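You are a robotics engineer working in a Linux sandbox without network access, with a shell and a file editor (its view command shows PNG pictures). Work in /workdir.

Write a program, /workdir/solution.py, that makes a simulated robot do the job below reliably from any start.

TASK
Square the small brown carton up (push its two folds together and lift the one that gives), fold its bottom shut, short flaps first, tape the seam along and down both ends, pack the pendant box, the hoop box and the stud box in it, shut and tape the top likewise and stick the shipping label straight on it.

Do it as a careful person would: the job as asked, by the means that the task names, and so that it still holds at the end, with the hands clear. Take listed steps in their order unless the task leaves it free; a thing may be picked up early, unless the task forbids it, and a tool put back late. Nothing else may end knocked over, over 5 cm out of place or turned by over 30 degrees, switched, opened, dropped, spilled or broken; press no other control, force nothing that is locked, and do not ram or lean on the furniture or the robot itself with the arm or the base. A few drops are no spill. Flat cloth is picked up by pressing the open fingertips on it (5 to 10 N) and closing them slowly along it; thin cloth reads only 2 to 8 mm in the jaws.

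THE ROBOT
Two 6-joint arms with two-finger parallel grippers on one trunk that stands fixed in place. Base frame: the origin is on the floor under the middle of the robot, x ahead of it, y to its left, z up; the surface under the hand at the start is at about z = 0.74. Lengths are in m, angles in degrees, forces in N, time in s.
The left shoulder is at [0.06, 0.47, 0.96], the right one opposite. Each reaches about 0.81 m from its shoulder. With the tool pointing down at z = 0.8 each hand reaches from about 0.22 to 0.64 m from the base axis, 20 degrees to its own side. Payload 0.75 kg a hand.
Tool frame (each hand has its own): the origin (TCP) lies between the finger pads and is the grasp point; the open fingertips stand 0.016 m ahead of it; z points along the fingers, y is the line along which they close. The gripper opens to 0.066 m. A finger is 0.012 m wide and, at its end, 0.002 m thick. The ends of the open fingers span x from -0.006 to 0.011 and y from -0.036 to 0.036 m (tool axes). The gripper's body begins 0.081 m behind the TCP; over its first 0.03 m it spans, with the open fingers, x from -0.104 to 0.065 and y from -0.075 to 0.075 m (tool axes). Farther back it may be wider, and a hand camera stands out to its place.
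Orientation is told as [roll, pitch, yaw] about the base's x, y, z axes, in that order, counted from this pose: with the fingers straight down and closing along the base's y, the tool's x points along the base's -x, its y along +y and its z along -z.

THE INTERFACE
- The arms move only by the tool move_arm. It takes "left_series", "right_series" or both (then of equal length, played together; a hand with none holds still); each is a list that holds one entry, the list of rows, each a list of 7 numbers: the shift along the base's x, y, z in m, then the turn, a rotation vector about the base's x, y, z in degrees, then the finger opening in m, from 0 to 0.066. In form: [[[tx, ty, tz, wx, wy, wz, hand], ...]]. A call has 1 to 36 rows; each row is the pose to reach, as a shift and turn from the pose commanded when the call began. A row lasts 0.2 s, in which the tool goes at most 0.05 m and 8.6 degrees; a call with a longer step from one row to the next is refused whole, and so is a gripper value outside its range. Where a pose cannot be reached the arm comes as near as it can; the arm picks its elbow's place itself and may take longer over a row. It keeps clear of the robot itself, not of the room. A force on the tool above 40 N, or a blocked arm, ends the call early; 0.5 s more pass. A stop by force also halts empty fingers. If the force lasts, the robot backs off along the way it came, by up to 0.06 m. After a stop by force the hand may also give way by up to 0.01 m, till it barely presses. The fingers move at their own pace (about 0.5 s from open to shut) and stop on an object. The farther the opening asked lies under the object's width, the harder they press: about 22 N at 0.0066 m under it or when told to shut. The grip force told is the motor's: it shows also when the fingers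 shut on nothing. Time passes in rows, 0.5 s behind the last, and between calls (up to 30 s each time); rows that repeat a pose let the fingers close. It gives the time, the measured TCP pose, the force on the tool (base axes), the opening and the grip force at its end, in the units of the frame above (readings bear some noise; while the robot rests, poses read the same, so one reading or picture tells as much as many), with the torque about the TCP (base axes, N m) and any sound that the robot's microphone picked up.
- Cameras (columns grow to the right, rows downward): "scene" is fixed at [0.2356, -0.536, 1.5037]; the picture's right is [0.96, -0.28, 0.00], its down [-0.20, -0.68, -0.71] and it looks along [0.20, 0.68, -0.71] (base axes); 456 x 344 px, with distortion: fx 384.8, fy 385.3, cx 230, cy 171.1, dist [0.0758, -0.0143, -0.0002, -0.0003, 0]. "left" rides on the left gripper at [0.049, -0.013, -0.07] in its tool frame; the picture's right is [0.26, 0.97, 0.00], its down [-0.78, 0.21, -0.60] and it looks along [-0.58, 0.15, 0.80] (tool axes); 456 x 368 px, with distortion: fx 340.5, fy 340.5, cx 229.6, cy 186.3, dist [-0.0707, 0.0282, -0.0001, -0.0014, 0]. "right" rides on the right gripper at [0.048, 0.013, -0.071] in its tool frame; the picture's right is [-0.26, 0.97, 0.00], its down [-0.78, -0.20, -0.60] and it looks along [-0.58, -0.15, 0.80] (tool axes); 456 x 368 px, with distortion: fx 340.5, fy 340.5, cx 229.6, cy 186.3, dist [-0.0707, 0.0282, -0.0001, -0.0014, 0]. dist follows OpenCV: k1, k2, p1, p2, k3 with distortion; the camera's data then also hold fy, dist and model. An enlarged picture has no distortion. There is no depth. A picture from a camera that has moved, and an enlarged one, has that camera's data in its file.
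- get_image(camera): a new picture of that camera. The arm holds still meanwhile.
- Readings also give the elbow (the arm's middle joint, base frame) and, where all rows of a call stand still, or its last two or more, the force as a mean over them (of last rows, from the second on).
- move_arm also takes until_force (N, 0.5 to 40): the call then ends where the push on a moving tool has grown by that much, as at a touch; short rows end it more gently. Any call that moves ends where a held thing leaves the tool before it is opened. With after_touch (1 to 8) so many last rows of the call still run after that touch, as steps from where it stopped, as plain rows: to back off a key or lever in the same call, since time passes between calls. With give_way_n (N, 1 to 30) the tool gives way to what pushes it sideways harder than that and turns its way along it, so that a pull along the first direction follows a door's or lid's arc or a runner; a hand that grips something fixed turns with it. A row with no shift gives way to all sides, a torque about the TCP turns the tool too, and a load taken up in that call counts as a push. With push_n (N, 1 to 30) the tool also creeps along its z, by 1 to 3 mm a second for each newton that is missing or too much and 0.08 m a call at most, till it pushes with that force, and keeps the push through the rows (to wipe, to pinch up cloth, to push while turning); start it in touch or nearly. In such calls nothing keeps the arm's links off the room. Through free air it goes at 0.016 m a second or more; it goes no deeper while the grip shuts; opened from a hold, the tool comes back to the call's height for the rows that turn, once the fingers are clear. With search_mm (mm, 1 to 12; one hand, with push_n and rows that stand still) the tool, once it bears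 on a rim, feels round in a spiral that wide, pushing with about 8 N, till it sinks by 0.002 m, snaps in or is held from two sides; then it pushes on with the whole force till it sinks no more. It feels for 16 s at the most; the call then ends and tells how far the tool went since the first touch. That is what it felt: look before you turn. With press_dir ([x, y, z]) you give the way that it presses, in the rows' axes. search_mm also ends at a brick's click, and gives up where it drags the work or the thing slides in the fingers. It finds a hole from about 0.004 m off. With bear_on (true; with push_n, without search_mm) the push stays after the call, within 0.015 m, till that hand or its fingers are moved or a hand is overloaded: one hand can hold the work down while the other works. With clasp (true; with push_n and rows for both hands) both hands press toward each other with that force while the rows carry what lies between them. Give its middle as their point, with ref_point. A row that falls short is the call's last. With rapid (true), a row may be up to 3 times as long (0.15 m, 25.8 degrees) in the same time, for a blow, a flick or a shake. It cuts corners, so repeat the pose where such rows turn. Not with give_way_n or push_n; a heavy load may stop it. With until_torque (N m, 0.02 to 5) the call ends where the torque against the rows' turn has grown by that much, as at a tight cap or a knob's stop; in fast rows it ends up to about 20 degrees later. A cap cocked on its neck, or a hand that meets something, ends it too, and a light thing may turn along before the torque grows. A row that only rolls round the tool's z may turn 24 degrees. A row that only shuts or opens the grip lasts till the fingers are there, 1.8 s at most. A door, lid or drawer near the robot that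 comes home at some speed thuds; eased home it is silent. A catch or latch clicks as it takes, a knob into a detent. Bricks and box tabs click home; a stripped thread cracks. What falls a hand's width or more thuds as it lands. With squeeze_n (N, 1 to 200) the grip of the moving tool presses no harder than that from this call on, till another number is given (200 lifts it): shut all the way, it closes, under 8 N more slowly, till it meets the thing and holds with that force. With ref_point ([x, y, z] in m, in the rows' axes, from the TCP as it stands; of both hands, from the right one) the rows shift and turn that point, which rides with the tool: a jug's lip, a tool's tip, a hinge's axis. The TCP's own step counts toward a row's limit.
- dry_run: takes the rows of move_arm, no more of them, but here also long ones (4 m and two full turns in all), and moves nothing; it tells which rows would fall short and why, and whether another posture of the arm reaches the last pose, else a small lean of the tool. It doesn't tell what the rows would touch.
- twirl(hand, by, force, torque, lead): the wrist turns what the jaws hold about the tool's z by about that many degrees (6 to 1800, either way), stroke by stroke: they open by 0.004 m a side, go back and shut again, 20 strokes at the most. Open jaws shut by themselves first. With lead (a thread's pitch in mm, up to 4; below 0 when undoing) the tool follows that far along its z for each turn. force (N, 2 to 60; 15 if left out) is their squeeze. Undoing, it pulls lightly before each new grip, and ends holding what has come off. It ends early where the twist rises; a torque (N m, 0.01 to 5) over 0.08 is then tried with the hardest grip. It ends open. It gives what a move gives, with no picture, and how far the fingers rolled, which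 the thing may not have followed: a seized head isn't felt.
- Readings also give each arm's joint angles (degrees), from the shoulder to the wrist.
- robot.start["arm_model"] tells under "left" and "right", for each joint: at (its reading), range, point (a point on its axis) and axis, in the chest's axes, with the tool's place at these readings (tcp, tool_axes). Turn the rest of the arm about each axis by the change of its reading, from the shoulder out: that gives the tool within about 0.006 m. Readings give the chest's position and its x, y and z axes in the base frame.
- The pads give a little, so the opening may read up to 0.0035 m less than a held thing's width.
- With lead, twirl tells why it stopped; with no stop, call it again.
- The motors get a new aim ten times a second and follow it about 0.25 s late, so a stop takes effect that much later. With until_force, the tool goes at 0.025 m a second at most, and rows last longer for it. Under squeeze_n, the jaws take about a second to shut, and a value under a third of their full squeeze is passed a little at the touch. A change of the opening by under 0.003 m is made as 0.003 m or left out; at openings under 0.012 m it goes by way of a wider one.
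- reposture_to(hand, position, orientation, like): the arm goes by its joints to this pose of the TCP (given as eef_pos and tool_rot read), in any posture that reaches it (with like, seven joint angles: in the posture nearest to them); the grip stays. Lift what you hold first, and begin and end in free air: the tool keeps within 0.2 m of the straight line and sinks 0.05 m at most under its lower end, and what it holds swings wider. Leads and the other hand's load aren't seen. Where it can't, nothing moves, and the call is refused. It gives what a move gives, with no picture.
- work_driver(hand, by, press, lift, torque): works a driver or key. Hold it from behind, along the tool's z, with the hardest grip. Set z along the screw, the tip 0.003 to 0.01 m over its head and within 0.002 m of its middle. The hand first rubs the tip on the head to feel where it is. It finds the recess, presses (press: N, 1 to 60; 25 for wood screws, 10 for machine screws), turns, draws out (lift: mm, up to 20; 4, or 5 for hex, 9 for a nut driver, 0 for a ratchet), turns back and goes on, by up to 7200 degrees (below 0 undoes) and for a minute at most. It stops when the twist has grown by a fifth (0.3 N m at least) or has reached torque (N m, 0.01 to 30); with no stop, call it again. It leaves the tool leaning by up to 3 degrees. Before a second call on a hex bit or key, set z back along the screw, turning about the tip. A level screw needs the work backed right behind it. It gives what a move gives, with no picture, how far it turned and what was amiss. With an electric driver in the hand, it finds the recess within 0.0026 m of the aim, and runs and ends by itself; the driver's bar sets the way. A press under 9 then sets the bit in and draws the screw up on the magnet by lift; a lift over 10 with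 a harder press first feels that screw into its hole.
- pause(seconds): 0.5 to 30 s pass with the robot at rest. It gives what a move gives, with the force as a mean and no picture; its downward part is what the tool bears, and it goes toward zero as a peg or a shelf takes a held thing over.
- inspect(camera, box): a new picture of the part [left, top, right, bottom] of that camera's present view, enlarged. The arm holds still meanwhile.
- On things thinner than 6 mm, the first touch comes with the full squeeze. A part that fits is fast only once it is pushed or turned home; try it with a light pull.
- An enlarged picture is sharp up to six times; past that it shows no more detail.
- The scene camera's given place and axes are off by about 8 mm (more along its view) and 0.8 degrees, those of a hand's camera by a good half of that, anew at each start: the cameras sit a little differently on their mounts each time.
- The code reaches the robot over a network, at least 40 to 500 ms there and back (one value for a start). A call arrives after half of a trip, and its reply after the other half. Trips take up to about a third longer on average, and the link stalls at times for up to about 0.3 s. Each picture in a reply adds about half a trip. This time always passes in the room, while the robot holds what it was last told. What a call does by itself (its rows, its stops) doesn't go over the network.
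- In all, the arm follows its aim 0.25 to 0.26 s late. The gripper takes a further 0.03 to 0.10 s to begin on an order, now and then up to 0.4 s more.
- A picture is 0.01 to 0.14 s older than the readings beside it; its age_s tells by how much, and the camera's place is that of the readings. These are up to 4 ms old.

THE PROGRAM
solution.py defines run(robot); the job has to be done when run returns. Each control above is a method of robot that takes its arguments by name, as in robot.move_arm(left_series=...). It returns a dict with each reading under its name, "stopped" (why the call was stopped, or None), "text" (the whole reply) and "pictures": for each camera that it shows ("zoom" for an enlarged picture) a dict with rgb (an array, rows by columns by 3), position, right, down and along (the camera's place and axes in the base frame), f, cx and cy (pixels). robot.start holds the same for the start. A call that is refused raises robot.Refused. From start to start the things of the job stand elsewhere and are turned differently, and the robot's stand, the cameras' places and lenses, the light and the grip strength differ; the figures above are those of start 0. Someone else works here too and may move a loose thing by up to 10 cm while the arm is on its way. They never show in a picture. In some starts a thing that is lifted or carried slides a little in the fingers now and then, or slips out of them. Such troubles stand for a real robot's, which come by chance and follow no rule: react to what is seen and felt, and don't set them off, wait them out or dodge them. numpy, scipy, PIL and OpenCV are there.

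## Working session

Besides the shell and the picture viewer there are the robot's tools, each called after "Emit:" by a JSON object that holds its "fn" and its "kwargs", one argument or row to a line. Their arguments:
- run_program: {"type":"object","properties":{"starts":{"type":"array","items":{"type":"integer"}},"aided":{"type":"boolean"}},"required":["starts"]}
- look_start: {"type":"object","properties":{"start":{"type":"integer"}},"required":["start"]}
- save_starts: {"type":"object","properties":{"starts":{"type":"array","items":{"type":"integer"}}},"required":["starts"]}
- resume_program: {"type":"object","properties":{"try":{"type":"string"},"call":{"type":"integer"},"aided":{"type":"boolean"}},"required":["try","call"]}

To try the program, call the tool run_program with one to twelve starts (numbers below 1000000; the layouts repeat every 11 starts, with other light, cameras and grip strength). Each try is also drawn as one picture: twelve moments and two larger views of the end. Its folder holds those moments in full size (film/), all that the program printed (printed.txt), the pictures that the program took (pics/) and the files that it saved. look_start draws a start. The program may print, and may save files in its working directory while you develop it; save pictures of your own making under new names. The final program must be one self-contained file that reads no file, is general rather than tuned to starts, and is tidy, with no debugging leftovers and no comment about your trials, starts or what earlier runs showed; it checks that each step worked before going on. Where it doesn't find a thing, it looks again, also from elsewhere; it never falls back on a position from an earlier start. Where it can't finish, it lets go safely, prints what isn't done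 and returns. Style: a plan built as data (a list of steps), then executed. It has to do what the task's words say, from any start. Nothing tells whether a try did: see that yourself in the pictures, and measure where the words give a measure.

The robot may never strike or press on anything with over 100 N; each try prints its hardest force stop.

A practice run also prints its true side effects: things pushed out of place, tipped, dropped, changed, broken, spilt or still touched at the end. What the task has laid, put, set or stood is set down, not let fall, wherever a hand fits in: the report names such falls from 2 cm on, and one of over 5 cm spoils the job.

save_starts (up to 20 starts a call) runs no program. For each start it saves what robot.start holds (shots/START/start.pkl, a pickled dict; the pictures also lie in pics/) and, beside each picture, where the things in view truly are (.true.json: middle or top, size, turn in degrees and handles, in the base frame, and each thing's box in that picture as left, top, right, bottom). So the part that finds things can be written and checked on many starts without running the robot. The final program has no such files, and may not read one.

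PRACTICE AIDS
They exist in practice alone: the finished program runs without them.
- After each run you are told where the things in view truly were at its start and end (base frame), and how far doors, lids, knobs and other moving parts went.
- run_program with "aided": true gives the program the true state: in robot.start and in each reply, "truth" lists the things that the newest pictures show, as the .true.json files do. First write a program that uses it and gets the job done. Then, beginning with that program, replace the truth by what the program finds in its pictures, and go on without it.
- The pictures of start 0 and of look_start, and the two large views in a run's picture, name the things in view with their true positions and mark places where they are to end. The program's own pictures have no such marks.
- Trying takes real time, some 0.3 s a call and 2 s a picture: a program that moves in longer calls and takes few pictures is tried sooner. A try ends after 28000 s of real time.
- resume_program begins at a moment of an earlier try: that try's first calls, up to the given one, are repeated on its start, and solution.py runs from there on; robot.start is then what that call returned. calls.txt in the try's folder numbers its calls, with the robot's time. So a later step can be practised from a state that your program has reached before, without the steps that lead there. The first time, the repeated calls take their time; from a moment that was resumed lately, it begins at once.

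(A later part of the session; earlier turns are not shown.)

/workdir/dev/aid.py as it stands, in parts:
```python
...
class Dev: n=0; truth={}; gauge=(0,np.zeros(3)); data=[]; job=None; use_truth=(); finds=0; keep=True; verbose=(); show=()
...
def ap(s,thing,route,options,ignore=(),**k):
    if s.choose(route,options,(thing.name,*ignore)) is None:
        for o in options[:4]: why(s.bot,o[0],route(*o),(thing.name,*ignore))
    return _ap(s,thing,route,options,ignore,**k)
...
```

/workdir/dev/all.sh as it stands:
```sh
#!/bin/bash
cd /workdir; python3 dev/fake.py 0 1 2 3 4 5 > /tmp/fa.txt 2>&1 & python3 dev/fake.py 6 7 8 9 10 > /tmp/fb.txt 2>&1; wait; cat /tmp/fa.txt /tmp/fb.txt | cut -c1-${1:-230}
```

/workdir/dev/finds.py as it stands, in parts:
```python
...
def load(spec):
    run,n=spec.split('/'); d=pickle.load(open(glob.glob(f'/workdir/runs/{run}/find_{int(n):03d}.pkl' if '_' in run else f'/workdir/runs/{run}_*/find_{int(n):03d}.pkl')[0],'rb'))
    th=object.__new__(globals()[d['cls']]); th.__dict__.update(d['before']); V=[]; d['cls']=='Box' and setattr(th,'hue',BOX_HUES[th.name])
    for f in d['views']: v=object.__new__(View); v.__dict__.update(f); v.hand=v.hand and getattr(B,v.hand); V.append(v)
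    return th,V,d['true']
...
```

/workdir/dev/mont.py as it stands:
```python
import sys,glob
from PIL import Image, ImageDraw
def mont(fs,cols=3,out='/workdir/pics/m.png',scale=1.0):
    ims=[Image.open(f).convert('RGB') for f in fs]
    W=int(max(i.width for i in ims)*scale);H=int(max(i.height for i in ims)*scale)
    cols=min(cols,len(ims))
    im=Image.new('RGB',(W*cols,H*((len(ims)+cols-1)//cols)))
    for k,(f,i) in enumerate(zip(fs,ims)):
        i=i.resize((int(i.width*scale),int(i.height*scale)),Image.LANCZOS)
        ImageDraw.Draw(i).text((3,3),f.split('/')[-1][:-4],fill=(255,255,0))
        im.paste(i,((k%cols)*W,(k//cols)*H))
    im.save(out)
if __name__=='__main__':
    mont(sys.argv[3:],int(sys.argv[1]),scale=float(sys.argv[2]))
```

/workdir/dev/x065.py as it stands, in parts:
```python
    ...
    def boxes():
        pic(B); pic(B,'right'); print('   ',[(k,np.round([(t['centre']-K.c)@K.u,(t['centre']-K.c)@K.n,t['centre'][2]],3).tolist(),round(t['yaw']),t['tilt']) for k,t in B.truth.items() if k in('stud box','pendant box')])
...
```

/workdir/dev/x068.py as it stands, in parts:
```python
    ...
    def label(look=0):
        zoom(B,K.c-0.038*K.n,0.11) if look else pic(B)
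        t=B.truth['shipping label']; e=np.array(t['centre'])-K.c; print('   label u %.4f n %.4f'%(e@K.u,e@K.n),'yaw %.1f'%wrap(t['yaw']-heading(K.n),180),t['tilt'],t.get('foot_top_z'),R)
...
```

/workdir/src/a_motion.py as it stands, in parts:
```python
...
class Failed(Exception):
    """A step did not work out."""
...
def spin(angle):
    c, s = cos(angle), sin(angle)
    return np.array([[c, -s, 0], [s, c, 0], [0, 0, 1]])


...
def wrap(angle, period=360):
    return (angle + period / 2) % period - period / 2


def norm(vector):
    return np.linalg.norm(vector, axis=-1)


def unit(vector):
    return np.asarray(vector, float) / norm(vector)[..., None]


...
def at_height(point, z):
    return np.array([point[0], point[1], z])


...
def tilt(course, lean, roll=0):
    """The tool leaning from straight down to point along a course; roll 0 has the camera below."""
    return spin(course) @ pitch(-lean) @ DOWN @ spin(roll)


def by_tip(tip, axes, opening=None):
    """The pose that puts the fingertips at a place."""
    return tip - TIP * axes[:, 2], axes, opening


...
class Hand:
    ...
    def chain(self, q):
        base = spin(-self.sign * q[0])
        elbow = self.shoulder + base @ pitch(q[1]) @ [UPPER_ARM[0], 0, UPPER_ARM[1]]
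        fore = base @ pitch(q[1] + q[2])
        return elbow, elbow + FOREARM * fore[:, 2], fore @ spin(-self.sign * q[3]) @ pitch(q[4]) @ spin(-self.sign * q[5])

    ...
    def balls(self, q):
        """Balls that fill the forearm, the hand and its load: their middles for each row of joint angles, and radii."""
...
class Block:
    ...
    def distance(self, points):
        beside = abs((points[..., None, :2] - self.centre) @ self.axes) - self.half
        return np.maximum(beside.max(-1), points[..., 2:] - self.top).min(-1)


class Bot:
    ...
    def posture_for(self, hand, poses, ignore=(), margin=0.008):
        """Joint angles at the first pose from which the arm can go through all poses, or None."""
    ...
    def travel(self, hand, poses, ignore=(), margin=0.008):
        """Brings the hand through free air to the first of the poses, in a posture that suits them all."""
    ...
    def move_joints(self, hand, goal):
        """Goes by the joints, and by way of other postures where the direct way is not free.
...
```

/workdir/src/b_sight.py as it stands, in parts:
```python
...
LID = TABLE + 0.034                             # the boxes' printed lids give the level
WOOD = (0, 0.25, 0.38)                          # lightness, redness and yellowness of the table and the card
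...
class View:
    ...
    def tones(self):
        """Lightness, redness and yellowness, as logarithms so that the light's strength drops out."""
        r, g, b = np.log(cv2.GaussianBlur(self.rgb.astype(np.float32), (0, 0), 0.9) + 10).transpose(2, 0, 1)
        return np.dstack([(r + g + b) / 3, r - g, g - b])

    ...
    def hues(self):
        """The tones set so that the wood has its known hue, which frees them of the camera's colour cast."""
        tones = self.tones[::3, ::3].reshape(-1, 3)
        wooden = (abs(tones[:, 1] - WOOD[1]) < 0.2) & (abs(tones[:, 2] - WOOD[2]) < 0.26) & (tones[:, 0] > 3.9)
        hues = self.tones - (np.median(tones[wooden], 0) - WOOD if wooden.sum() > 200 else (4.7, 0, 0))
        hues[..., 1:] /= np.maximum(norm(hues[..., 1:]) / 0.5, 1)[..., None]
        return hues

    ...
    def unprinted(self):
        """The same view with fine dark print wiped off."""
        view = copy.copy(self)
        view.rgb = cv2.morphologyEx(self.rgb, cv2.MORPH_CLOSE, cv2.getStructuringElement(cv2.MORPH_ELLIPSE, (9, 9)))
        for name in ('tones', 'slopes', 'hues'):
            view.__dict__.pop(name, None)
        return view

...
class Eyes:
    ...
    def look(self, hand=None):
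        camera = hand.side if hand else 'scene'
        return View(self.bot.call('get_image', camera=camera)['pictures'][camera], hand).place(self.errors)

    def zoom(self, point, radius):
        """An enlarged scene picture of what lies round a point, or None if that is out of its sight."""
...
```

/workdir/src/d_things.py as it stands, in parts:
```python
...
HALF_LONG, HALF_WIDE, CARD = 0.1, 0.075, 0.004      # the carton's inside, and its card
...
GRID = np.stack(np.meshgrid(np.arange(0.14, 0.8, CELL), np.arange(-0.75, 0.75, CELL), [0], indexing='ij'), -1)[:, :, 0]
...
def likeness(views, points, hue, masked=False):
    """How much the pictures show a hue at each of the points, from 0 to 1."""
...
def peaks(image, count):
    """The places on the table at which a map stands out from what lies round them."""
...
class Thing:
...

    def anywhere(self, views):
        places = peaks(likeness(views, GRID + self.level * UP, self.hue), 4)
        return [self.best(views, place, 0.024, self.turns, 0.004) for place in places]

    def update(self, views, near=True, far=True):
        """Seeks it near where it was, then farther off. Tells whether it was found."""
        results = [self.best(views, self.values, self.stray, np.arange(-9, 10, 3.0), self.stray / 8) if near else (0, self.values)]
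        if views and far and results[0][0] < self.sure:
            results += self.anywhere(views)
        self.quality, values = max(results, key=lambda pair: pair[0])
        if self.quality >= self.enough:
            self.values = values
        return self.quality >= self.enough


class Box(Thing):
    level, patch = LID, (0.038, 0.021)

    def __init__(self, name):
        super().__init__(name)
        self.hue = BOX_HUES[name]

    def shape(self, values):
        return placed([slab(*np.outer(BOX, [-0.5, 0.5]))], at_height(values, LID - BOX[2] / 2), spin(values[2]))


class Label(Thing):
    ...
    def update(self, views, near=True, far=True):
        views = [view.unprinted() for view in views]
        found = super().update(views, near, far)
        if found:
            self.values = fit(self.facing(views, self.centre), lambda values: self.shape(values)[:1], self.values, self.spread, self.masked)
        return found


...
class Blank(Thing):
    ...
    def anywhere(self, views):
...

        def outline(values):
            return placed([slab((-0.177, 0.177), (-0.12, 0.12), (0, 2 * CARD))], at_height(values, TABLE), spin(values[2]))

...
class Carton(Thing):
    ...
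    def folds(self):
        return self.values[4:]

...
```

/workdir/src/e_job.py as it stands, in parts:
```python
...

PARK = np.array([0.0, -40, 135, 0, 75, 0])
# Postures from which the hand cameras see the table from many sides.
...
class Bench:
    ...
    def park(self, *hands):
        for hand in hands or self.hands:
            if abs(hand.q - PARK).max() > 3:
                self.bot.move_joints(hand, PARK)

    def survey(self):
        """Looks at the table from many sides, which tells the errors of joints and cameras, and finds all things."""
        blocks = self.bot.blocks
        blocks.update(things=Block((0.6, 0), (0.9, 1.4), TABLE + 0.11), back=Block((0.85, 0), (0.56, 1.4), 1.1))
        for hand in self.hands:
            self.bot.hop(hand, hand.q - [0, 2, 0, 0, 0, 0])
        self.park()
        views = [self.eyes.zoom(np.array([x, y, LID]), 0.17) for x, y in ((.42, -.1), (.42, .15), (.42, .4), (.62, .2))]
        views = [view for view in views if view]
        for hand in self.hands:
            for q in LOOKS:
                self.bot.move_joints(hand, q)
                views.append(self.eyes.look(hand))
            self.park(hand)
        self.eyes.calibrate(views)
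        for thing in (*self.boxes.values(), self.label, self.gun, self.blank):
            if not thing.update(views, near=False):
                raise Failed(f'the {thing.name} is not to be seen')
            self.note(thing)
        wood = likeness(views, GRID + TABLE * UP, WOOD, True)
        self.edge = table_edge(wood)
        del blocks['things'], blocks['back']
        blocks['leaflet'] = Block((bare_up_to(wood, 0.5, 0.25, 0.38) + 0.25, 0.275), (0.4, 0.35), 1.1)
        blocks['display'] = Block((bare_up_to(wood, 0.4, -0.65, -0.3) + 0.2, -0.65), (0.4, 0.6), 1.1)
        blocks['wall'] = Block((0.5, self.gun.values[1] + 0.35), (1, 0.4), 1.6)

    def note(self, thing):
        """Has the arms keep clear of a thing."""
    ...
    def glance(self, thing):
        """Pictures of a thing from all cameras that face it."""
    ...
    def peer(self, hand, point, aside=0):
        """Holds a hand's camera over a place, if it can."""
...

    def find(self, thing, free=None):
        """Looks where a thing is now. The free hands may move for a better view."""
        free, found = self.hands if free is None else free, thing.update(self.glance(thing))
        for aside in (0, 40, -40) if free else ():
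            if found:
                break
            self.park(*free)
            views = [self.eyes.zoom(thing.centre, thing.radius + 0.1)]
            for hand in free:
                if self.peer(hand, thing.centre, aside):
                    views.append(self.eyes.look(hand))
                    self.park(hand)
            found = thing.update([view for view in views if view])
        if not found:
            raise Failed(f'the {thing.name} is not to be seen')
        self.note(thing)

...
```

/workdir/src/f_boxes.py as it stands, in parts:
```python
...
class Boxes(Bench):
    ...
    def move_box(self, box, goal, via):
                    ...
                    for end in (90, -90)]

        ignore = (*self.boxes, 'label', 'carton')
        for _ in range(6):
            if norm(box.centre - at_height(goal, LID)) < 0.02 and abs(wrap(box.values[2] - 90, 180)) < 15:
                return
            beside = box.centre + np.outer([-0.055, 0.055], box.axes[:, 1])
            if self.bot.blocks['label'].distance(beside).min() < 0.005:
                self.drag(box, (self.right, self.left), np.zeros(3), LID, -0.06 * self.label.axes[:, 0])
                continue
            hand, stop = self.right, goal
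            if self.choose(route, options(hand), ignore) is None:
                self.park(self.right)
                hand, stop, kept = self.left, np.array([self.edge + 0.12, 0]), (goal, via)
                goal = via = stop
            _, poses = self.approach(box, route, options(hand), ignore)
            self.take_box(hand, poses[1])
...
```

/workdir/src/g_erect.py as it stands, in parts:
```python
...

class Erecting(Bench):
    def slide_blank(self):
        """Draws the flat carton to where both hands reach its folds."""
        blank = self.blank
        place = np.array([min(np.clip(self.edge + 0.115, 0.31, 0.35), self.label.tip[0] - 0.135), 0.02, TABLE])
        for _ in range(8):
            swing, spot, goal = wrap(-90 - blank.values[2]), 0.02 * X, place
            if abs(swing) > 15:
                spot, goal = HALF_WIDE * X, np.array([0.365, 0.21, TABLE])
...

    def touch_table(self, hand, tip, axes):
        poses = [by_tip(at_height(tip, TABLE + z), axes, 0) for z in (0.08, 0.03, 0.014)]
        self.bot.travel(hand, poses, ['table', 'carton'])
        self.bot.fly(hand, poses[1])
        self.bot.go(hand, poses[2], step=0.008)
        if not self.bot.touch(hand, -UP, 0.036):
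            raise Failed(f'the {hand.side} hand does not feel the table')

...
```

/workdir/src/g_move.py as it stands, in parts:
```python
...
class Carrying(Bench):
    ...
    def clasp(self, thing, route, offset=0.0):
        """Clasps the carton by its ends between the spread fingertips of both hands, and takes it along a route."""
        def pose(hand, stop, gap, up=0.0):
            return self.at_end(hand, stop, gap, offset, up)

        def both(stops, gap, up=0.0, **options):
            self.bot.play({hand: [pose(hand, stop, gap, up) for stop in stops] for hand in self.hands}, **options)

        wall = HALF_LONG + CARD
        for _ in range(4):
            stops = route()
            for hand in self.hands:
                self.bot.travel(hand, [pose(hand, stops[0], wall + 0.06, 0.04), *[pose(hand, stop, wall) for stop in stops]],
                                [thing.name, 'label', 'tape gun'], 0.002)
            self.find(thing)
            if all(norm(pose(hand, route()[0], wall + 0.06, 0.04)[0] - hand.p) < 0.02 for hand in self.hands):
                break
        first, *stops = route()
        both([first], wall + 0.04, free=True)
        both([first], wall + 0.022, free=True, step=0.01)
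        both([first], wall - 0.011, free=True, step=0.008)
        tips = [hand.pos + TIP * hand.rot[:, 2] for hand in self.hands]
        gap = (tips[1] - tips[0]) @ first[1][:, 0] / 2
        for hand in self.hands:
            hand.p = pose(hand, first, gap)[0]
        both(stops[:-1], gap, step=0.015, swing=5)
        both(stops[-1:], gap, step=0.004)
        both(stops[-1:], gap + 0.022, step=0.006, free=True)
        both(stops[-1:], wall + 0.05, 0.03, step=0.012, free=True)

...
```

```bash
cd /workdir && python3 - <<'E'
import json,glob,numpy as np,pickle
np.set_printoptions(precision=2,suppress=True,linewidth=200)
for k in sorted([int(x.split('/')[-1]) for x in glob.glob('shots/*')],key=lambda k:(k%11,k)):
    T={}
    for f in sorted(glob.glob(f'shots/{k}/pics/*.true.json')):
        for t in json.load(open(f))['things']: T[t['name'].replace('small brown ','')]=t
    s=pickle.load(open(f'shots/{k}/start.pkl','rb')); P=s['pictures']['scene']
    c=T['carton inside']; l=T.get('shipping label'); g=T.get('red tape gun')
    a=np.radians(c['yaw']); m=np.array(c['top'][:2])+.04*np.array([-np.sin(a),np.cos(a)])+.075*np.array([np.cos(a),np.sin(a)])
    print(k%11,k,m,round(c['yaw']),l and np.array(l['centre'][:2]),g and (*np.round(g['centre'][:2],2).tolist(),round(g['yaw'])),'cam',np.array(P['position']),round(P['f']))
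E
for s in 23 29 32; do echo $s; sed -n '/== 1 /,$p' runs/099_start$s/log.txt | cut -c1-120 | head -12; done
```

```text
0 0 [0.47 0.2 ] -123 [ 0.54 -0.06] None cam [ 0.24 -0.54  1.5 ] 385
0 33 [0.47 0.2 ] -123 [ 0.54 -0.06] None cam [-0.13 -0.88  2.12] 454
0 44 [0.47 0.2 ] -123 [ 0.54 -0.06] None cam [-0.06 -0.49  1.9 ] 454
1 1 [0.43 0.18] -82 [ 0.54 -0.1 ] None cam [-0.04 -0.3   1.65] 353
1 34 [0.43 0.18] -82 [ 0.54 -0.1 ] (0.4, 0.5, 10) cam [-0.6 -0.6  2.1] 454
1 45 [0.43 0.18] -82 [ 0.54 -0.1 ] None cam [0.   0.12 1.8 ] 390
2 2 [0.48 0.18] -64 [ 0.62 -0.08] None cam [-0.03 -0.36  1.5 ] 443
2 35 [0.48 0.18] -64 [ 0.62 -0.08] (0.5, 0.5, 10) cam [-0.03 -0.73  1.74] 356
2 46 [0.48 0.18] -64 [ 0.62 -0.08] (0.5, 0.5, 10) cam [ 0.03 -0.76  1.69] 329
3 3 [0.47 0.21] -127 [ 0.61 -0.04] None cam [ 0.46 -0.6   1.39] 365
3 36 [0.47 0.21] -127 [ 0.61 -0.04] None cam [ 0.25 -0.52  1.49] 409
3 47 [0.47 0.21] -127 [ 0.61 -0.04] None cam [ 0.3  -0.65  1.86] 454
4 4 [0.38 0.31] -127 [0.59 0.05] (0.4, 0.6, 10) cam [-0.02  0.44  2.08] 454
4 37 [0.38 0.31] -127 [0.59 0.05] None cam [-0.18 -0.42  1.2 ] 413
4 48 [0.38 0.31] -127 [0.59 0.05] None cam [-0.3  -0.27  1.2 ] 398
5 5 [0.32 0.2 ] -90 [ 0.51 -0.05] None cam [-0.07 -0.22  1.61] 376
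5 38 [0.32 0.2 ] -90 [ 0.51 -0.05] (0.35, 0.5, 10) cam [ 0.09 -0.34  1.61] 411
5 49 [0.32 0.2 ] -90 [ 0.51 -0.05] (0.35, 0.5, 10) cam [-0.26 -0.71  2.17] 454
6 6 [0.51 0.17] -84 [ 0.62 -0.08] None cam [0.23 0.04 1.8 ] 361
6 39 [0.51 0.17] -84 [ 0.62 -0.08] None cam [-0.39 -0.8   2.08] 454
6 50 [0.51 0.17] -84 [ 0.62 -0.08] None cam [-0.13 -0.9   2.14] 454
7 7 [0.37 0.2 ] -90 [ 0.56 -0.05] None cam [ 0.1  -0.36  1.65] 426
7 40 [0.37 0.2 ] -90 [ 0.56 -0.05] (0.4, 0.5, 10) cam [ 0.04 -0.41  1.6 ] 453
7 51 [0.37 0.2 ] -90 [ 0.56 -0.05] None cam [-0.37 -0.86  2.06] 454
8 8 [0.39 0.28] -97 [0.58 0.04] None cam [ 0.21 -0.09  1.74] 352
8 41 [0.39 0.28] -97 [0.58 0.04] None cam [-0.13 -0.38  1.89] 454
8 52 [0.39 0.28] -97 [0.58 0.04] None cam [ 0.02 -0.23  1.61] 400
9 9 [0.39 0.27] -92 [0.66 0.08] None cam [-0.12 -0.5   1.79] 454
9 42 [0.39 0.27] -92 [0.66 0.08] (0.45, 0.6, 10) cam [-0.2  -0.84  1.95] 454
10 10 [0.35 0.23] 8 [ 0.57 -0.02] (0.35, 0.5, 10) cam [-0.04 -0.35  1.54] 392
10 43 [0.35 0.23] 8 [ 0.57 -0.02] (0.35, 0.5, 10) cam [-0.29 -0.57  2.24] 454
23
== 1 ('clear_boxes',) done: call 129 t 188
  f13 carton sl q0.64 [0.417 0.258] [-81, 2] err [-3, 2, 0, 0] 1s
  f14 carton sl q0.62 [0.288 0.08 ] [-47, 3] err [0, 1, -1, 1] 4s
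  f15 carton s q0.64 [0.288 0.075] [-46, 2] err [0, -4, 0, 0] 0s
  f16 carton sl q0.63 [0.344 0.267] [-67, 2] err [-4, 1, 0, 0] 5s
  f17 carton s q0.58 [0.354 0.269] [-69, 0] err [6, 4, -1, -2] 3s
  f18 carton sl q0.63 [0.344 0.286] [-71, 2] err [-4, 1, 0, 0] 5s
  f19 carton s q0.58 [0.395 0.144] [107, 0] err [48, -140, 179, -2] 3s
  f20 carton s q0.61 [0.344 0.287] [-71, 2] err [-3, 2, 0, 0] 3s
  f21 carton s q0.57 [0.396 0.144] [107, 0] err [48, -140, 179, -2] 3s
  f22 carton s q0.62 [0.344 0.287] [-71, 2] err [-3, 2, 0, 0] 3s
STOP ('slide_blank',) Failed('no hand gets at the carton') g_erect.py:17 e_job.py:142 <string>:206 e_job.py:131
29
== 1 ('clear_boxes',) done: call 174 t 242
  f18 carton sl q0.72 [0.379 0.264] [-91, 2] err [-2, -4, 0, 0] 1s
  f19 carton sl q0.70 [0.327 0.044] [-85, 0] err [-1, -3, 2, -2] 1s
  f20 carton sl q0.58 [0.327 0.045] [-85, 0] err [-1, -2, 1, -2] 3s
  f21 carton sl q0.47 [0.346 0.284] [-1, 0] err [21, 242, 86, -2] 3s
  f22 carton s q0.43 [0.346 0.281] [-1, 0] err [22, 239, 86, -2] 3s
  f23 carton sl q0.29 NOT FOUND [0.366 0.282] [-90, 0] err [41, 240, -4, -2] 5s
  f24 carton slr q0.34 NOT FOUND [0.366 0.282] [-90, 0] err [41, 240, -4, -2] 8s
  f25 carton slr q0.28 NOT FOUND [0.366 0.282] [-90, 0] err [40, 240, -3, -2] 6s
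  f26 carton slr q0.33 NOT FOUND [0.366 0.282] [-90, 0] err [41, 240, -4, -2] 7s
STOP ('slide_blank',) Failed('the carton is not to be seen') g_erect.py:19 e_job.py:111
  c [ 0.33  -0.032  0.746] yaw -87 phi 2 
32
== 1 ('clear_boxes',) done: call 143 t 223
  f13 carton s q0.89 [0.281 0.221] [9, 1] err [3, 0, 1, -1] 0s
  f14 carton sl q0.71 [0.324 0.195] [-10, 1] err [3, 0, 0, -1] 6s
  f15 carton s q0.77 [0.318 0.195] [-10, 1] err [-3, 0, 1, -1] 0s
  f16 carton sl q0.71 [0.325 0.195] [-10, 1] err [3, 0, 0, -1] 5s
  f17 carton s q0.76 [0.319 0.196] [-10, 1] err [-3, 0, 1, -1] 0s
  f18 carton sl q0.71 [0.325 0.196] [-10, 1] err [3, 0, 0, -1] 5s
  f19 carton s q0.75 [0.319 0.196] [-10, 1] err [-3, 1, 1, -1] 0s
  f20 carton sl q0.72 [0.325 0.196] [-10, 1] err [3, -1, 1, -1] 6s
  f21 carton s q0.77 [0.319 0.197] [-10, 1] err [-3, 0, 1, -1] 0s
  f22 carton sl q0.72 [0.323 0.198] [-10, 1] err [3, 0, 0, -1] 6s
  f23 carton s q0.77 [0.318 0.198] [-10, 1] err [-3, 1, 0, -1] 0s
```

```bash
cd /workdir && python3 dev/mont.py 3 1 shots/37/pics/000_scene.png shots/48/pics/000_scene.png shots/34/pics/000_scene.png shots/4/pics/000_scene.png shots/45/pics/000_scene.png shots/3/pics/000_scene.png
```

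```text
(no output)
```

View /workdir/pics/m.png

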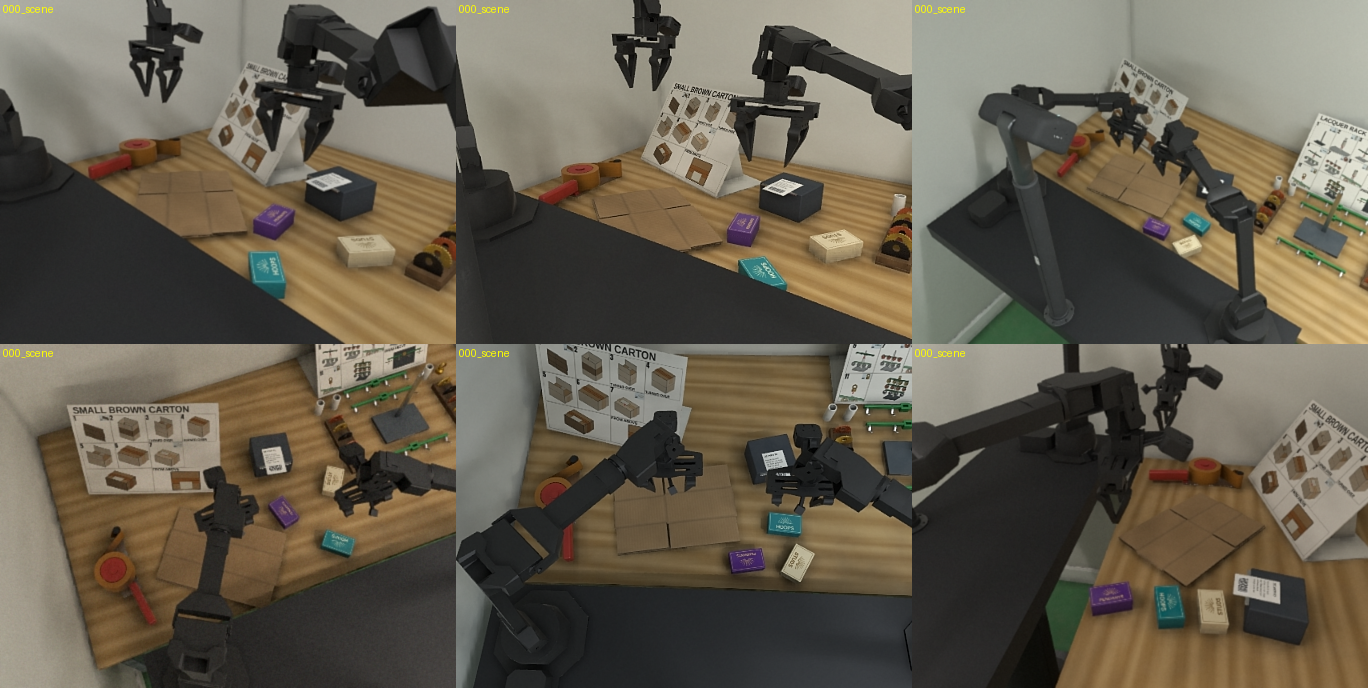

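```bash
cd /workdir && cat > /tmp/pk.py <<'E'
FAKE=True
exec(open('/workdir/dev/aid.py').read())
class R_: pass
r=R_(); r.start=pickle.load(open('/workdir/shots/7/start.pkl','rb')); B=Bot(r)
cams={int(d.split('/')[-1]):np.array(pickle.load(open(d+'/start.pkl','rb'))['pictures']['scene']['position']) for d in glob.glob('/workdir/shots/*')}
cams[29]=np.array([.147,-.638,1.38])
print(B.right.limits.T)
pts=np.array([(x,y,.8) for x in (.25,.35,.45,.55) for y in (-.2,-.1,0,.1,.2,.3)])
C=[[0,-40,135,0,75,0],[-30,-40,135,0,75,0],[-50,-40,135,0,75,0],[-30,0,110,0,70,0],[-55,0,120,0,60,0],[40,-40,135,0,75,0],[0,-70,150,0,80,0],[0,-25,150,0,0,0]]
def hid(h,q,eye):
    m,r=h.balls(np.array(q,float)); m=m[0]; el=h.chain(q)[0]; m=np.vstack([m,np.linspace(h.shoulder,el,6)]); r=np.r_[r,[.045]*6]
    ray=unit(pts-eye); d=norm(np.cross(ray[:,None],m-eye))-r
    d[((m-eye)@ray.T).T<0]=1
    return (d.min(1)<0.01).mean()
for h in B.hands:
    print(h.side,[h.fk(np.array(q,float))[0].round(2).tolist() for q in C])
    for k,e in sorted(cams.items()):
        v=[hid(h,q,e) for q in C]
        if v[0]>0: print(k,e,np.round(v,2))
E
python3 /tmp/pk.py
```

```text
[[-173. -102.    4. -173. -103. -173.]
 [ 173.   68.  176.  173.  124.  173.]]
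left [[0.25, 0.47, 1.01], [0.22, 0.56, 1.01], [0.18, 0.61, 1.01], [0.36, 0.64, 0.96], [0.24, 0.73, 0.91], [0.2, 0.35, 1.01], [0.16, 0.47, 0.98], [0.4, 0.47, 0.97]]
right [[0.25, -0.47, 1.01], [0.22, -0.56, 1.01], [0.18, -0.61, 1.01], [0.36, -0.64, 0.96], [0.24, -0.73, 0.91], [0.2, -0.35, 1.01], [0.16, -0.47, 0.98], [0.4, -0.47, 0.97]]
29 [ 0.147 -0.638  1.38 ] [0.58 0.17 0.   0.38 0.   0.58 0.08 0.08]
35 [-0.035 -0.729  1.739] [0.12 0.   0.   0.08 0.04 0.29 0.   0.  ]
42 [-0.198 -0.845  1.952] [0.12 0.04 0.04 0.04 0.   0.17 0.   0.04]
46 [ 0.026 -0.759  1.692] [0.12 0.   0.   0.08 0.04 0.29 0.   0.  ]
```

```bash
cd /workdir && python3 - <<'E'
import re
def sub(f,a,b,n=1):
    s=open(f).read(); assert s.count(a)>=1,(f,a); s=s.replace(a,b) if n==0 else s.replace(a,b,n); open(f,'w').write(s)
def between(f,a,b,new):
    s=open(f).read(); i=s.index(a); j=s.index(b,i) if b else len(s); open(f,'w').write(s[:i]+new+s[j:])
open('dev/ed.py','w').write('''def sub(f,a,b,n=1):
    f=f if '/' in f else 'src/'+f; s=open(f).read(); assert s.count(a)>=1,(f,a); s=s.replace(a,b) if n==0 else s.replace(a,b,n); open(f,'w').write(s)
def between(f,a,b,new):
    f=f if '/' in f else 'src/'+f; s=open(f).read(); i=s.index(a); j=s.index(b,i) if b else len(s); open(f,'w').write(s[:i]+new+s[j:])
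''')
f='src/d_things.py'
between(f,'    def anywhere(self, views):\n        places','class Box(Thing)','''    def anywhere(self, views):
        places = peaks(likeness(views, GRID + self.level * UP, self.hue), 4)
        return [self.best(views, place, 0.024, self.turns, 0.004) for place in places]

    def around(self, views):
        return self.anywhere(views)

    def update(self, views, near=True, far=True):
        """Seeks it where it was and, if it is not plain there, round that place; or else anywhere. Tells whether it was found."""
        if near:
            results = [self.best(views, self.values, self.stray, np.arange(-9, 10, 3.0), self.stray / 8)]
            if views and far and results[0][0] < self.sure:
                results += [(score - 0.08, values) for score, values in self.around(views)]
        else:
            results = self.anywhere(views)
        self.quality, values = max(results, key=lambda pair: pair[0], default=(0, None))
        if self.quality >= self.enough:
            self.values = values
        return self.quality >= self.enough


''')
between(f,'    def anywhere(self, views):\n        if self.values[3] > 10','        def outline','''    def around(self, views):
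        if self.values[3] < 10:
            return [self.best(views, self.values, 0.12, np.arange(-36, 37, 3.0), 0.006, 3)]
        return [self.best(views, np.r_[self.values[:3], rise], 0.12, np.arange(-12, 13, 4.0), 0.006, 1) for rise in range(4, 95, 8)]

    def anywhere(self, views):
        if self.values[3] > 10:
            return [self.best(views, np.r_[self.values[:3], rise], 0.2, np.arange(-36, 37, 6.0), 0.008, 1) for rise in range(4, 95, 8)]

''')
sub(f,'''    def anywhere(self, views):
        return [self.best(views, self.values, 0.12, np.arange(-36, 37, 4.0), 0.006, 3)]
''','''    def around(self, views):
        return [self.best(views, self.values, 0.12, np.arange(-36, 37, 4.0), 0.006, 3)]

    def anywhere(self, views):
        return [self.best(views, self.values, 0.2, np.arange(-90, 90, 5.0), 0.008, 4)]
''')
sub(f,"        views = [view.unprinted() for view in views]\n","        views = [view.unprinted() for view in views]\n")
f='src/e_job.py'
sub(f,'PARK = np.array([0.0, -40, 135, 0, 75, 0])','PARK = {\'left\': np.array([0.0, -40, 135, 0, 75, 0]), \'right\': np.array([-50.0, -40, 135, 0, 75, 0])}')
sub(f,'''            if abs(hand.q - PARK).max() > 3:
                self.bot.move_joints(hand, PARK)''','''            if abs(hand.q - PARK[hand.side]).max() > 3:
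                self.bot.move_joints(hand, PARK[hand.side])''')
sub(f,'''        for thing in (*self.boxes.values(), self.label, self.gun, self.blank):
            if not thing.update(views, near=False):
                raise Failed(f'the {thing.name} is not to be seen')
            self.note(thing)
''','''        things = [*self.boxes.values(), self.label, self.gun, self.blank]
        doubtful = [thing for thing in things if not thing.update(views, near=False) or thing.quality < thing.sure - 0.1]
        if doubtful:
            views += self.scan()
        for thing in things:
            if thing in doubtful and not thing.update(views, near=False):
                raise Failed(f'the {thing.name} is not to be seen')
            self.note(thing)
''')
between(f,'    def find(self, thing, free=None)',None,'''    def scan(self):
        """Pictures of the whole table from above."""
        views = []
        for hand in self.hands:
            for x, y in ((0.4, 0.6), (0.4, 0.4), (0.35, 0.15), (0.5, 0.1)):
                if self.peer(hand, np.array([x, hand.sign * y, LID]), -20):
                    views.append(self.eyes.look(hand))
            self.park(hand)
        return views

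    def seek(self, thing, free=None):
        """Looks for a thing from elsewhere, with the hands that are free."""
        free, views = self.hands if free is None else free, []
        for aside in (0, 40, -40) if free else ():
            self.park(*free)
            views += [self.eyes.zoom(thing.centre, thing.radius + 0.1)] * (aside == 0)
            for hand in free:
                if self.peer(hand, thing.centre, aside):
                    views.append(self.eyes.look(hand))
                    self.park(hand)
            if thing.update([view for view in views if view]):
                return
        if len(free) < 2 or not thing.update([view for view in views if view] + self.scan(), near=False):
            raise Failed(f'the {thing.name} is not to be seen')

    def find(self, thing, free=None):
        """Looks where a thing is now."""
        if not thing.update(self.glance(thing)):
            self.seek(thing, free)
        self.note(thing)

    def choose(self, route, options, ignore=()):
        """The first option, a hand and what else a route takes, with which that hand can go the route."""
        return next((option for option in options if self.bot.posture_for(option[0], route(*option), ignore) is not None), None)

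    def line_up(self, thing, go, free=None):
        """Has go() bring the hands near a thing, and again till they are near where it is seen from there."""
        sought = False
        for _ in range(4):
            go()
            before = thing.values
            if thing.update(self.glance(thing)) or sought:
                self.note(thing)
                if norm(thing.values[:2] - before[:2]) < 0.025 and abs(wrap(thing.values[2] - before[2], 180)) < 12:
                    return go()
            else:
                self.seek(thing, free)
                self.note(thing)
                sought = True
        raise Failed(f'the {thing.name} does not stay where it is seen')

    def approach(self, thing, route, options, ignore=(), free=None):
        """Brings a hand to the start of a route at a thing. Gives the hand and the route."""
        def go():
            option = self.choose(route, options, (thing.name, *ignore))
            if option is None:
                raise Failed(f'no hand gets at the {thing.name}')
            self.bot.travel(option[0], route(*option), (thing.name, *ignore))
            return option[0], route(*option)

        return self.line_up(thing, go, free)

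    def drag(self, thing, hands, spot, top, moves):
        """Presses the spread fingertips on a spot of a thing and draws it along the table.
        The moves tell the spot's shift in x and y and the turn, from the start on."""
        def route(hand, lean, way):
            axes = tilt(thing.values[2] + way, lean)
            tip = at_height(thing.centre + thing.axes @ spot, top + 0.003)
            return [by_tip(tip + 0.09 * UP + 0.03 * axes[:, 0], axes, OPEN), by_tip(tip, axes),
                    *[by_tip(tip + at_height(move, 0), spin(move[2]) @ axes) for move in moves]]

        ways, before = (0, 180) if thing is self.blank else (90, -90), thing.centre
        hand, (_, start, *path) = self.approach(thing, route, list(itertools.product(hands, (0, 12, 24), ways)), ['table', *self.boxes])
        if norm(thing.centre - before) > 0.025:
            return
        legs = np.diff([start[0], *[pose[0] for pose in path]], axis=0)
        self.bot.fly(hand, (start[0] + 0.012 * UP,))
        self.bot.go(hand, start, step=0.006)
        self.bot.go(hand, start, start, start, *path[:-1], (path[-1][0] + 0.004 * unit(legs[-1]), path[-1][1]),
                    step=max(0.012, norm(legs).sum() / 26), push_n=7)
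        self.bot.shift(hand, 0.05 * UP, step=0.02)
        self.bot.hop(hand, hand.q - [0, 4, 0, 0, 0, 0])
        shift = at_height(moves[-1], 0) + (np.eye(3) - spin(moves[-1][2])) @ thing.axes @ spot
        thing.values = thing.values + np.r_[shift[:2], moves[-1][2], np.zeros(len(thing.values) - 3)]
        self.note(thing)
''')
sub('src/f_boxes.py','LID, -0.06 * self.label.axes[:, 0])','LID, [-0.06 * self.label.axes[:, 0]])')
between('src/g_erect.py','class Erecting','    def touch_table','''SPOT = 0.03 * X     # where the flat carton is pressed to slide it


class Erecting(Bench):
    def slide_route(self, start, goal):
        """Places (x, y and yaw) by way of which the flat carton slides past the other things. It only turns while it slides."""
        outline = np.array([(x, y, 0) for x in np.linspace(-0.104, 0.254, 10) for y in np.linspace(-0.122, 0.122, 7)]) - SPOT
        blocks = [block for name, block in self.bot.blocks.items() if name not in ('table', 'stand', 'carton')]

        def score(corners):
            path, legs = np.linspace(corners[:-1], corners[1:], 6)[1:].reshape(-1, 3), np.diff(corners, axis=0)
            points = np.array([at_height(place, TABLE) + outline @ spin(place[2]).T for place in path])
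            room = np.min([block.distance(points) for block in blocks], (0, 2))
            amiss = np.r_[0.02 - room, self.edge + 0.06 - points[..., 0].mean(1), norm(path[:, :2] - self.left.shoulder[:2]) - 0.58,
                          0.22 * np.radians(abs(legs[:, 2])) - norm(legs[:, :2])]
            return -amiss.clip(0).sum() - norm(legs[:, :2]).sum() / 20

        chance, best = np.random.default_rng(0), np.linspace(start, goal, 5)
        result = score(best)
        for _ in range(1200):
            trial = best.copy()
            trial[chance.integers(1, 4)] += chance.normal(0, 1, 3) * [0.03, 0.03, 8] * chance.choice([0.2, 1, 2])
            result, best = max((result, best), (score(trial), trial), key=lambda pair: pair[0])
        return best[1:]

    def slide_blank(self):
        """Draws the flat carton to where both hands reach its folds."""
        blank = self.blank
        place = np.array([min(np.clip(self.edge + 0.115, 0.31, 0.35), self.label.tip[0] - 0.135), 0.02, -90])
        for slack in (1, 1, 1, 1.3, 1.6, 2):
            start = np.r_[(blank.centre + blank.axes @ SPOT)[:2], place[2] + wrap(blank.values[2] - place[2])]
            if np.all(abs(start - place) < slack * np.array([0.012, 0.02, 5])):
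                return
            self.drag(blank, [self.left], SPOT, TABLE + 0.01, self.slide_route(start, place) - start)
            self.peer(self.left, blank.centre + 0.05 * blank.axes[:, 0])
            self.find(blank)
        raise Failed('the flat carton does not slide into place')

''')
sub('src/g_erect.py','0.135), 0.02, -90])','0.135), 0.01, -90])')
between('src/g_move.py','        wall = HALF_LONG + CARD\n','        both([first], wall + 0.04','''        def go():
            stops = route()
            for hand in self.hands:
                self.bot.travel(hand, [pose(hand, stops[0], wall + 0.06, 0.04), *[pose(hand, stop, wall) for stop in stops]],
                                [thing.name, 'label', 'tape gun'], 0.002)
            return stops

        wall = HALF_LONG + CARD
        first, *stops = self.line_up(thing, go)
''')
sub('src/b_sight.py','''        hues = self.tones - (np.median(tones[wooden], 0) - WOOD if wooden.sum() > 200 else (4.7, 0, 0))''','''        hues = self.tones - np.float32(np.median(tones[wooden], 0) - WOOD if wooden.sum() > 200 else (4.7, 0, 0))''')
sub('dev/aid.py','''    if s.choose(route,options,(thing.name,*ignore)) is None:''','''    if 'why' in Dev.show and s.choose(route,options,(thing.name,*ignore)) is None:''')
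E
cat > dev/x.py <<'E'
UNTIL=3
_sr=Job.slide_route
def sr(s,a,b):
    t=time.process_time(); r=_sr(s,a,b); print('   route',a,*r,'%.1fs'%(time.process_time()-t)); return r
Job.slide_route=sr
E
dev/all.sh
```

```text
-- 0 edge 0.245 tip [ 0.487 -0.066] leaflet 0.62 display 0.49
   route [   0.499    0.24  -123.   ] [   0.37     0.209 -132.067] [   0.324    0.08  -100.569] [   0.314    0.048 -101.536] [  0.35   0.01 -90.  ] 1.7s
   calls 121 rows 208 pics 40 9s
-- 1 edge 0.200 tip [ 0.487 -0.116] leaflet 0.62 display 0.44
   route [  0.42    0.226 -82.   ] [  0.362   0.193 -92.49 ] [   0.32     0.081 -107.85 ] [   0.311    0.059 -102.303] [  0.315   0.01  -90.   ] 1.7s
   calls 128 rows 196 pics 41 10s
-- 2 edge 0.290 tip [ 0.578 -0.075] leaflet 0.62 display 0.53
   route [  0.462   0.219 -64.   ] [  0.384   0.181 -71.697] [  0.369   0.111 -86.68 ] [  0.361   0.068 -89.955] [  0.35   0.01 -90.  ] 1.7s
   calls 131 rows 226 pics 42 8s
-- 3 edge 0.230 tip [ 0.565 -0.042] leaflet 0.62 display 0.47
   route [   0.5      0.243 -127.   ] [  0.383   0.101 -93.039] [   0.369    0.068 -101.332] [  0.359   0.046 -99.743] [  0.345   0.01  -90.   ] 1.7s
   calls 138 rows 245 pics 42 10s
-- 4 edge 0.200 tip [0.542 0.067] leaflet 0.62 display 0.44
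   route [   0.405    0.344 -127.   ] [   0.382    0.26  -117.75 ] [   0.36     0.177 -108.5  ] [  0.337   0.093 -99.25 ] [  0.315   0.01  -90.   ] 1.8s
   calls 145 rows 242 pics 45 10s
-- 5 edge 0.180 tip [ 0.47  -0.053] leaflet 0.62 display 0.44
   route [  0.32    0.245 -90.   ] [  0.318   0.186 -90.   ] [  0.315   0.128 -90.   ] [  0.312   0.069 -90.   ] [  0.31   0.01 -90.  ] 1.8s
   calls 133 rows 237 pics 45 10s
-- 6 edge 0.265 tip [ 0.58  -0.067] leaflet 0.62 display 0.51
   route [  0.507   0.219 -84.   ] [  0.449   0.203 -68.987] [  0.394   0.184 -69.369] [  0.361   0.055 -82.565] [  0.35   0.01 -90.  ] 1.7s
   calls 130 rows 219 pics 42 8s
-- 7 edge 0.200 tip [ 0.527 -0.06 ] leaflet 0.62 display 0.44
   route [  0.37    0.245 -90.   ] [  0.356   0.186 -90.   ] [  0.343   0.128 -90.   ] [  0.329   0.069 -90.   ] [  0.315   0.01  -90.   ] 1.7s
   calls 143 rows 243 pics 44 10s
-- 8 edge 0.200 tip [0.543 0.041] leaflet 0.62 display 0.44
   route [  0.391   0.322 -97.   ] [  0.372   0.244 -95.25 ] [  0.353   0.166 -93.5  ] [  0.334   0.088 -91.75 ] [  0.315   0.01  -90.   ] 1.8s
   calls 144 rows 249 pics 44 10s
-- 9 edge 0.225 tip [0.613 0.081] leaflet 0.62 display 0.47
   route [  0.388   0.315 -92.   ] [  0.376   0.238 -91.5  ] [  0.364   0.162 -91.   ] [  0.352   0.086 -90.5  ] [  0.34   0.01 -90.  ] 1.7s
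   calls 130 rows 213 pics 39 9s
-- 10 edge 0.200 tip [0.52  0.001] leaflet 0.62 display 0.44
   route [0.31  0.225 8.   ] [ 0.275  0.245 -2.359] [  0.247   0.007 -64.751] [  0.298  -0.027 -79.685] [  0.315   0.01  -90.   ] 1.8s
   calls 130 rows 216 pics 40 10s
```

```bash
cd /workdir && cat runs/09[0-9]*/log.txt runs/09[0-8]*/printed.txt runs/08[5-9]*/printed.txt 2>/dev/null | grep '^   #' | grep -v heard | sed 's/^   # [0-9]* //; s/[0-9.]\+/N/g' | sort | uniq -c | sort -rn | head -20; grep -n "stopped" runs/099*/log.txt runs/09[4-8]*/printed.txt | cut -c1-200 | head -20
```

```text
      5 stopped in row N (right hand): the force on the tool passed its limit at N N (the readings are from after the stop); the command
      5 right hand out of reach, approached as far as the arm can: row N (row N: the arm would meet the other arm; short by N m and N
      1 stopped in row N (right hand): the held thing left the tool; the commanded pose is now the measured one
      1 stopped in row N (right hand): the force on the tool passed its limit at N N (the readings are from after the stop); the commande
      1 right hand out of reach, approached as far as the arm can: row N (row N: the arm would meet the other arm; short by N m and 
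runs/099_start26/log.txt:124:   # 647 stopped in row 2 (right hand): the force on the tool passed its limit at 40 N (the readings are from after the stop); the commande
runs/099_start26/log.txt:125:   # 648 stopped in row 14 (right hand): the force on the tool passed its limit at 40 N (the readings are from after the stop); the command
runs/099_start26/log.txt:141:   # 724 stopped in row 17 (right hand): the force on the tool passed its limit at 45 N (the readings are from after the stop); the command
runs/099_start29/log.txt:7:   # 110 stopped in row 5 (right hand): the held thing left the tool; the commanded pose is now the measured one
```

```bash
cd /workdir && sed -n 1,16p runs/099_start29/log.txt | cut -c1-170; sed -n '112,150p' runs/099_start26/log.txt | cut -c1-170; grep -h "out of reach" runs/09*/log.txt runs/09*/printed.txt runs/08[5-9]*/printed.txt -l; cat runs/099_start29/calls.txt | sed -n 106,114p | cut -c1-200
```

```text
gauge -1.3 [0.005 0.002 0.   ] | pend q0.80 1mm -0d | hoop q0.75 1mm -0d | stud q0.72 2mm -1d | labe q0.80 1mm 0d | tape q0.75 1mm -1d | cart q0.74 3mm 0d
edge 0.205 tip [ 0.521 -0.06 ] leaflet 0.66 display 0.50
== 0 ('survey',) done: call 80 t 127
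  f7 stud b sr q0.93 [ 0.417 -0.154] [34] err [2, -1, 1] 0s
  f8 stud b r q0.85 [ 0.288 -0.602] [90] err [4, -2, 1] 0s
  f9 pendan sr q0.92 [ 0.266 -0.05 ] [-1] err [2, -2, 0] 0s
   # 110 stopped in row 5 (right hand): the held thing left the tool; the commanded pose is now the measured one
  f10 pendan sr q0.81 [ 0.266 -0.068] [7] err [2, -2, 0] 0s
  f11 pendan sr q0.91 [ 0.266 -0.068] [6] err [2, -2, -1] 0s
  f12 pendan r q0.85 [ 0.285 -0.491] [91] err [3, -2, 0] 0s
  f13 hoop b sl q0.84 [0.556 0.071] [-1] err [1, -1, 0] 0s
  f14 hoop b s q0.00 NOT FOUND [0.325 0.   ] [90] err [1, 1, 0] 1s
  f15 hoop b slr q0.62 [ 0.326 -0.003] [90] err [2, -2, 0] 1s
  f16 hoop b sr q0.83 [ 0.326 -0.   ] [89] err [2, 1, -1] 0s
  f17 hoop b r q0.85 [ 0.286 -0.384] [90] err [2, -3, -1] 0s
== 1 ('clear_boxes',) done: call 174 t 242
  c [ 0.366 -0.021  0.787] yaw -90 phi 90 fB:90 lB:90 rB:90
    | pend [71 22 24] y1 t0 a0 | hoop [-72  22  24] y-0 t0 a0 | stud [ 2 21 22] y-0 t4 a0
  f46 carton slr q0.58 [ 0.367 -0.022] [-90, 90, 1, 1, 1, 0] err [1, -1, 0, 0, 1, 1, 0, 1] 1s
  f47 carton slr q0.60 [0.403 0.144] [-104, 90, 3, 1, 1, 0] err [-1, 1, 1, 0, 2, 1, 0, 1] 1s
== 23 ('place_for_folding',) done: call 597 t 1000
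  f48 carton slr q0.59 [0.403 0.144] [-105, 90, 1, 0, 1, 0] err [-1, 1, 0, 0, 1, 0, 0, 1] 1s
== 24 ('fold_short_flaps',) done: call 618 t 1038
  f49 carton slr q0.58 [0.393 0.106] [-105, 91, 51, 88, -1, 0] err [-2, 0, 0, 1, -1, 2, 1, 1] 1s
  f50 carton sr q0.53 [0.392 0.098] [-104, 91, 93, 88, -2, 0] err [1, 0, 0, 0, -2, -1, -1, 1] 1s
== 25 ('hold_short_flaps',) done: call 634 t 1064
  f51 carton sr q0.54 [0.392 0.098] [-105, 91, 96, 92, 33, 0] err [0, 0, 0, 0, -1, 3, 15, 2] 1s
  fold 2: 15 true 17
   # 647 stopped in row 2 (right hand): the force on the tool passed its limit at 40 N (the readings are from after the stop); the commande
   # 648 stopped in row 14 (right hand): the force on the tool passed its limit at 40 N (the readings are from after the stop); the command
  f52 carton sr q0.51 [0.408 0.109] [-102, 90, 84, 85, 90, 0] err [0, 0, 0, 0, 3, 3, 72, 1] 1s
  f53 carton s q0.43 [0.389 0.113] [-92, 89, 87, 88, 49, 38] err [24, -1, 0, -1, 26, 26, 44, 32] 0s
  fold 2: 40 true 5
  fold 3: 22 true 5
== 26 ('fold_long_flaps',) done: call 666 t 1120
  f54 carton slr q0.37 [0.389 0.113] [-92, 89, 87, 87, 42, 25] err [24, -1, 1, -1, 25, 26, 37, 20] 3s
  f55 carton slr q0.39 [0.394 0.103] [-101, 89, 85, 88, 42, 26] err [24, -4, 0, -1, 24, 27, 36, 21] 3s
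== 27 ('place_for_taping',) done: call 688 t 1156
  f56 tape g s q0.68 [0.451 0.613] [5] err [-2, 1, 1] 0s
   taken, grip 22 roller [-488   88  -45] err [-2  4  5] [3 1 0] th -17 axis u,z [-11  43]
== 28 ('take_gun',) done: call 704 t 1181
   sight grip [-0.083 -0.026 -0.002] tau 50 roller [140   2  -7] err [-1 -9 -2] [-3  0  0] th 9 axis u,z [ 0 -2]
   sight grip [-0.083 -0.027  0.003] tau 50 roller [140   2  -7] err [-1 -5 -2] [-3  0  0] th 9 axis u,z [ 0 -2]
== 29 ('raise_gun',) done: call 710 t 1191
  f57 carton sr q0.43 [0.394 0.103] [-102, 89, 84, 89, 44, 25] err [23, -4, 0, -1, 0, 28, 38, 20] 2s
   # 724 stopped in row 17 (right hand): the force on the tool passed its limit at 45 N (the readings are from after the stop); the command
  f58 carton sr q0.49 [0.412 0.103] [-94, 89, 90, 90, 91, 91] err [25, -1, 1, -1, 29, 29, 85, 86] 0s
  fold 2: 42 true 5
  fold 3: 25 true 4
  f59 carton sr q0.47 [0.412 0.103] [-95, 90, 90, 90, 49, 35] err [25, -1, 0, 0, 33, 36, 44, 31] 1s
   # 731 right hand out of reach, approached as far as the arm can: row 2 (row 2: the arm would meet the other arm; short by 0.011 m and 1.
   # 732 right hand out of reach, approached as far as the arm can: row 1 (row 1: the arm would meet the other arm; short by 0.013 m and 2.
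  f60 carton sr q0.44 [0.401 0.105] [-89, 89, 90, 90, 90, 90] err [1, 1, 2, -1, 33, 36, 86, 86] 1s
  fold 2: 32 true 4
  fold 3: 25 true 4
runs/099_start26/log.txt
runs/092_start16/printed.txt
106 158.2 s move_arm
107 159.0 s move_arm
108 160.4 s move_arm
109 161.9 s move_arm
110 164.0 s move_arm
111 165.3 s move_arm
112 166.5 s move_arm
113 166.5 s inspect
114 166.6 s get_image
```

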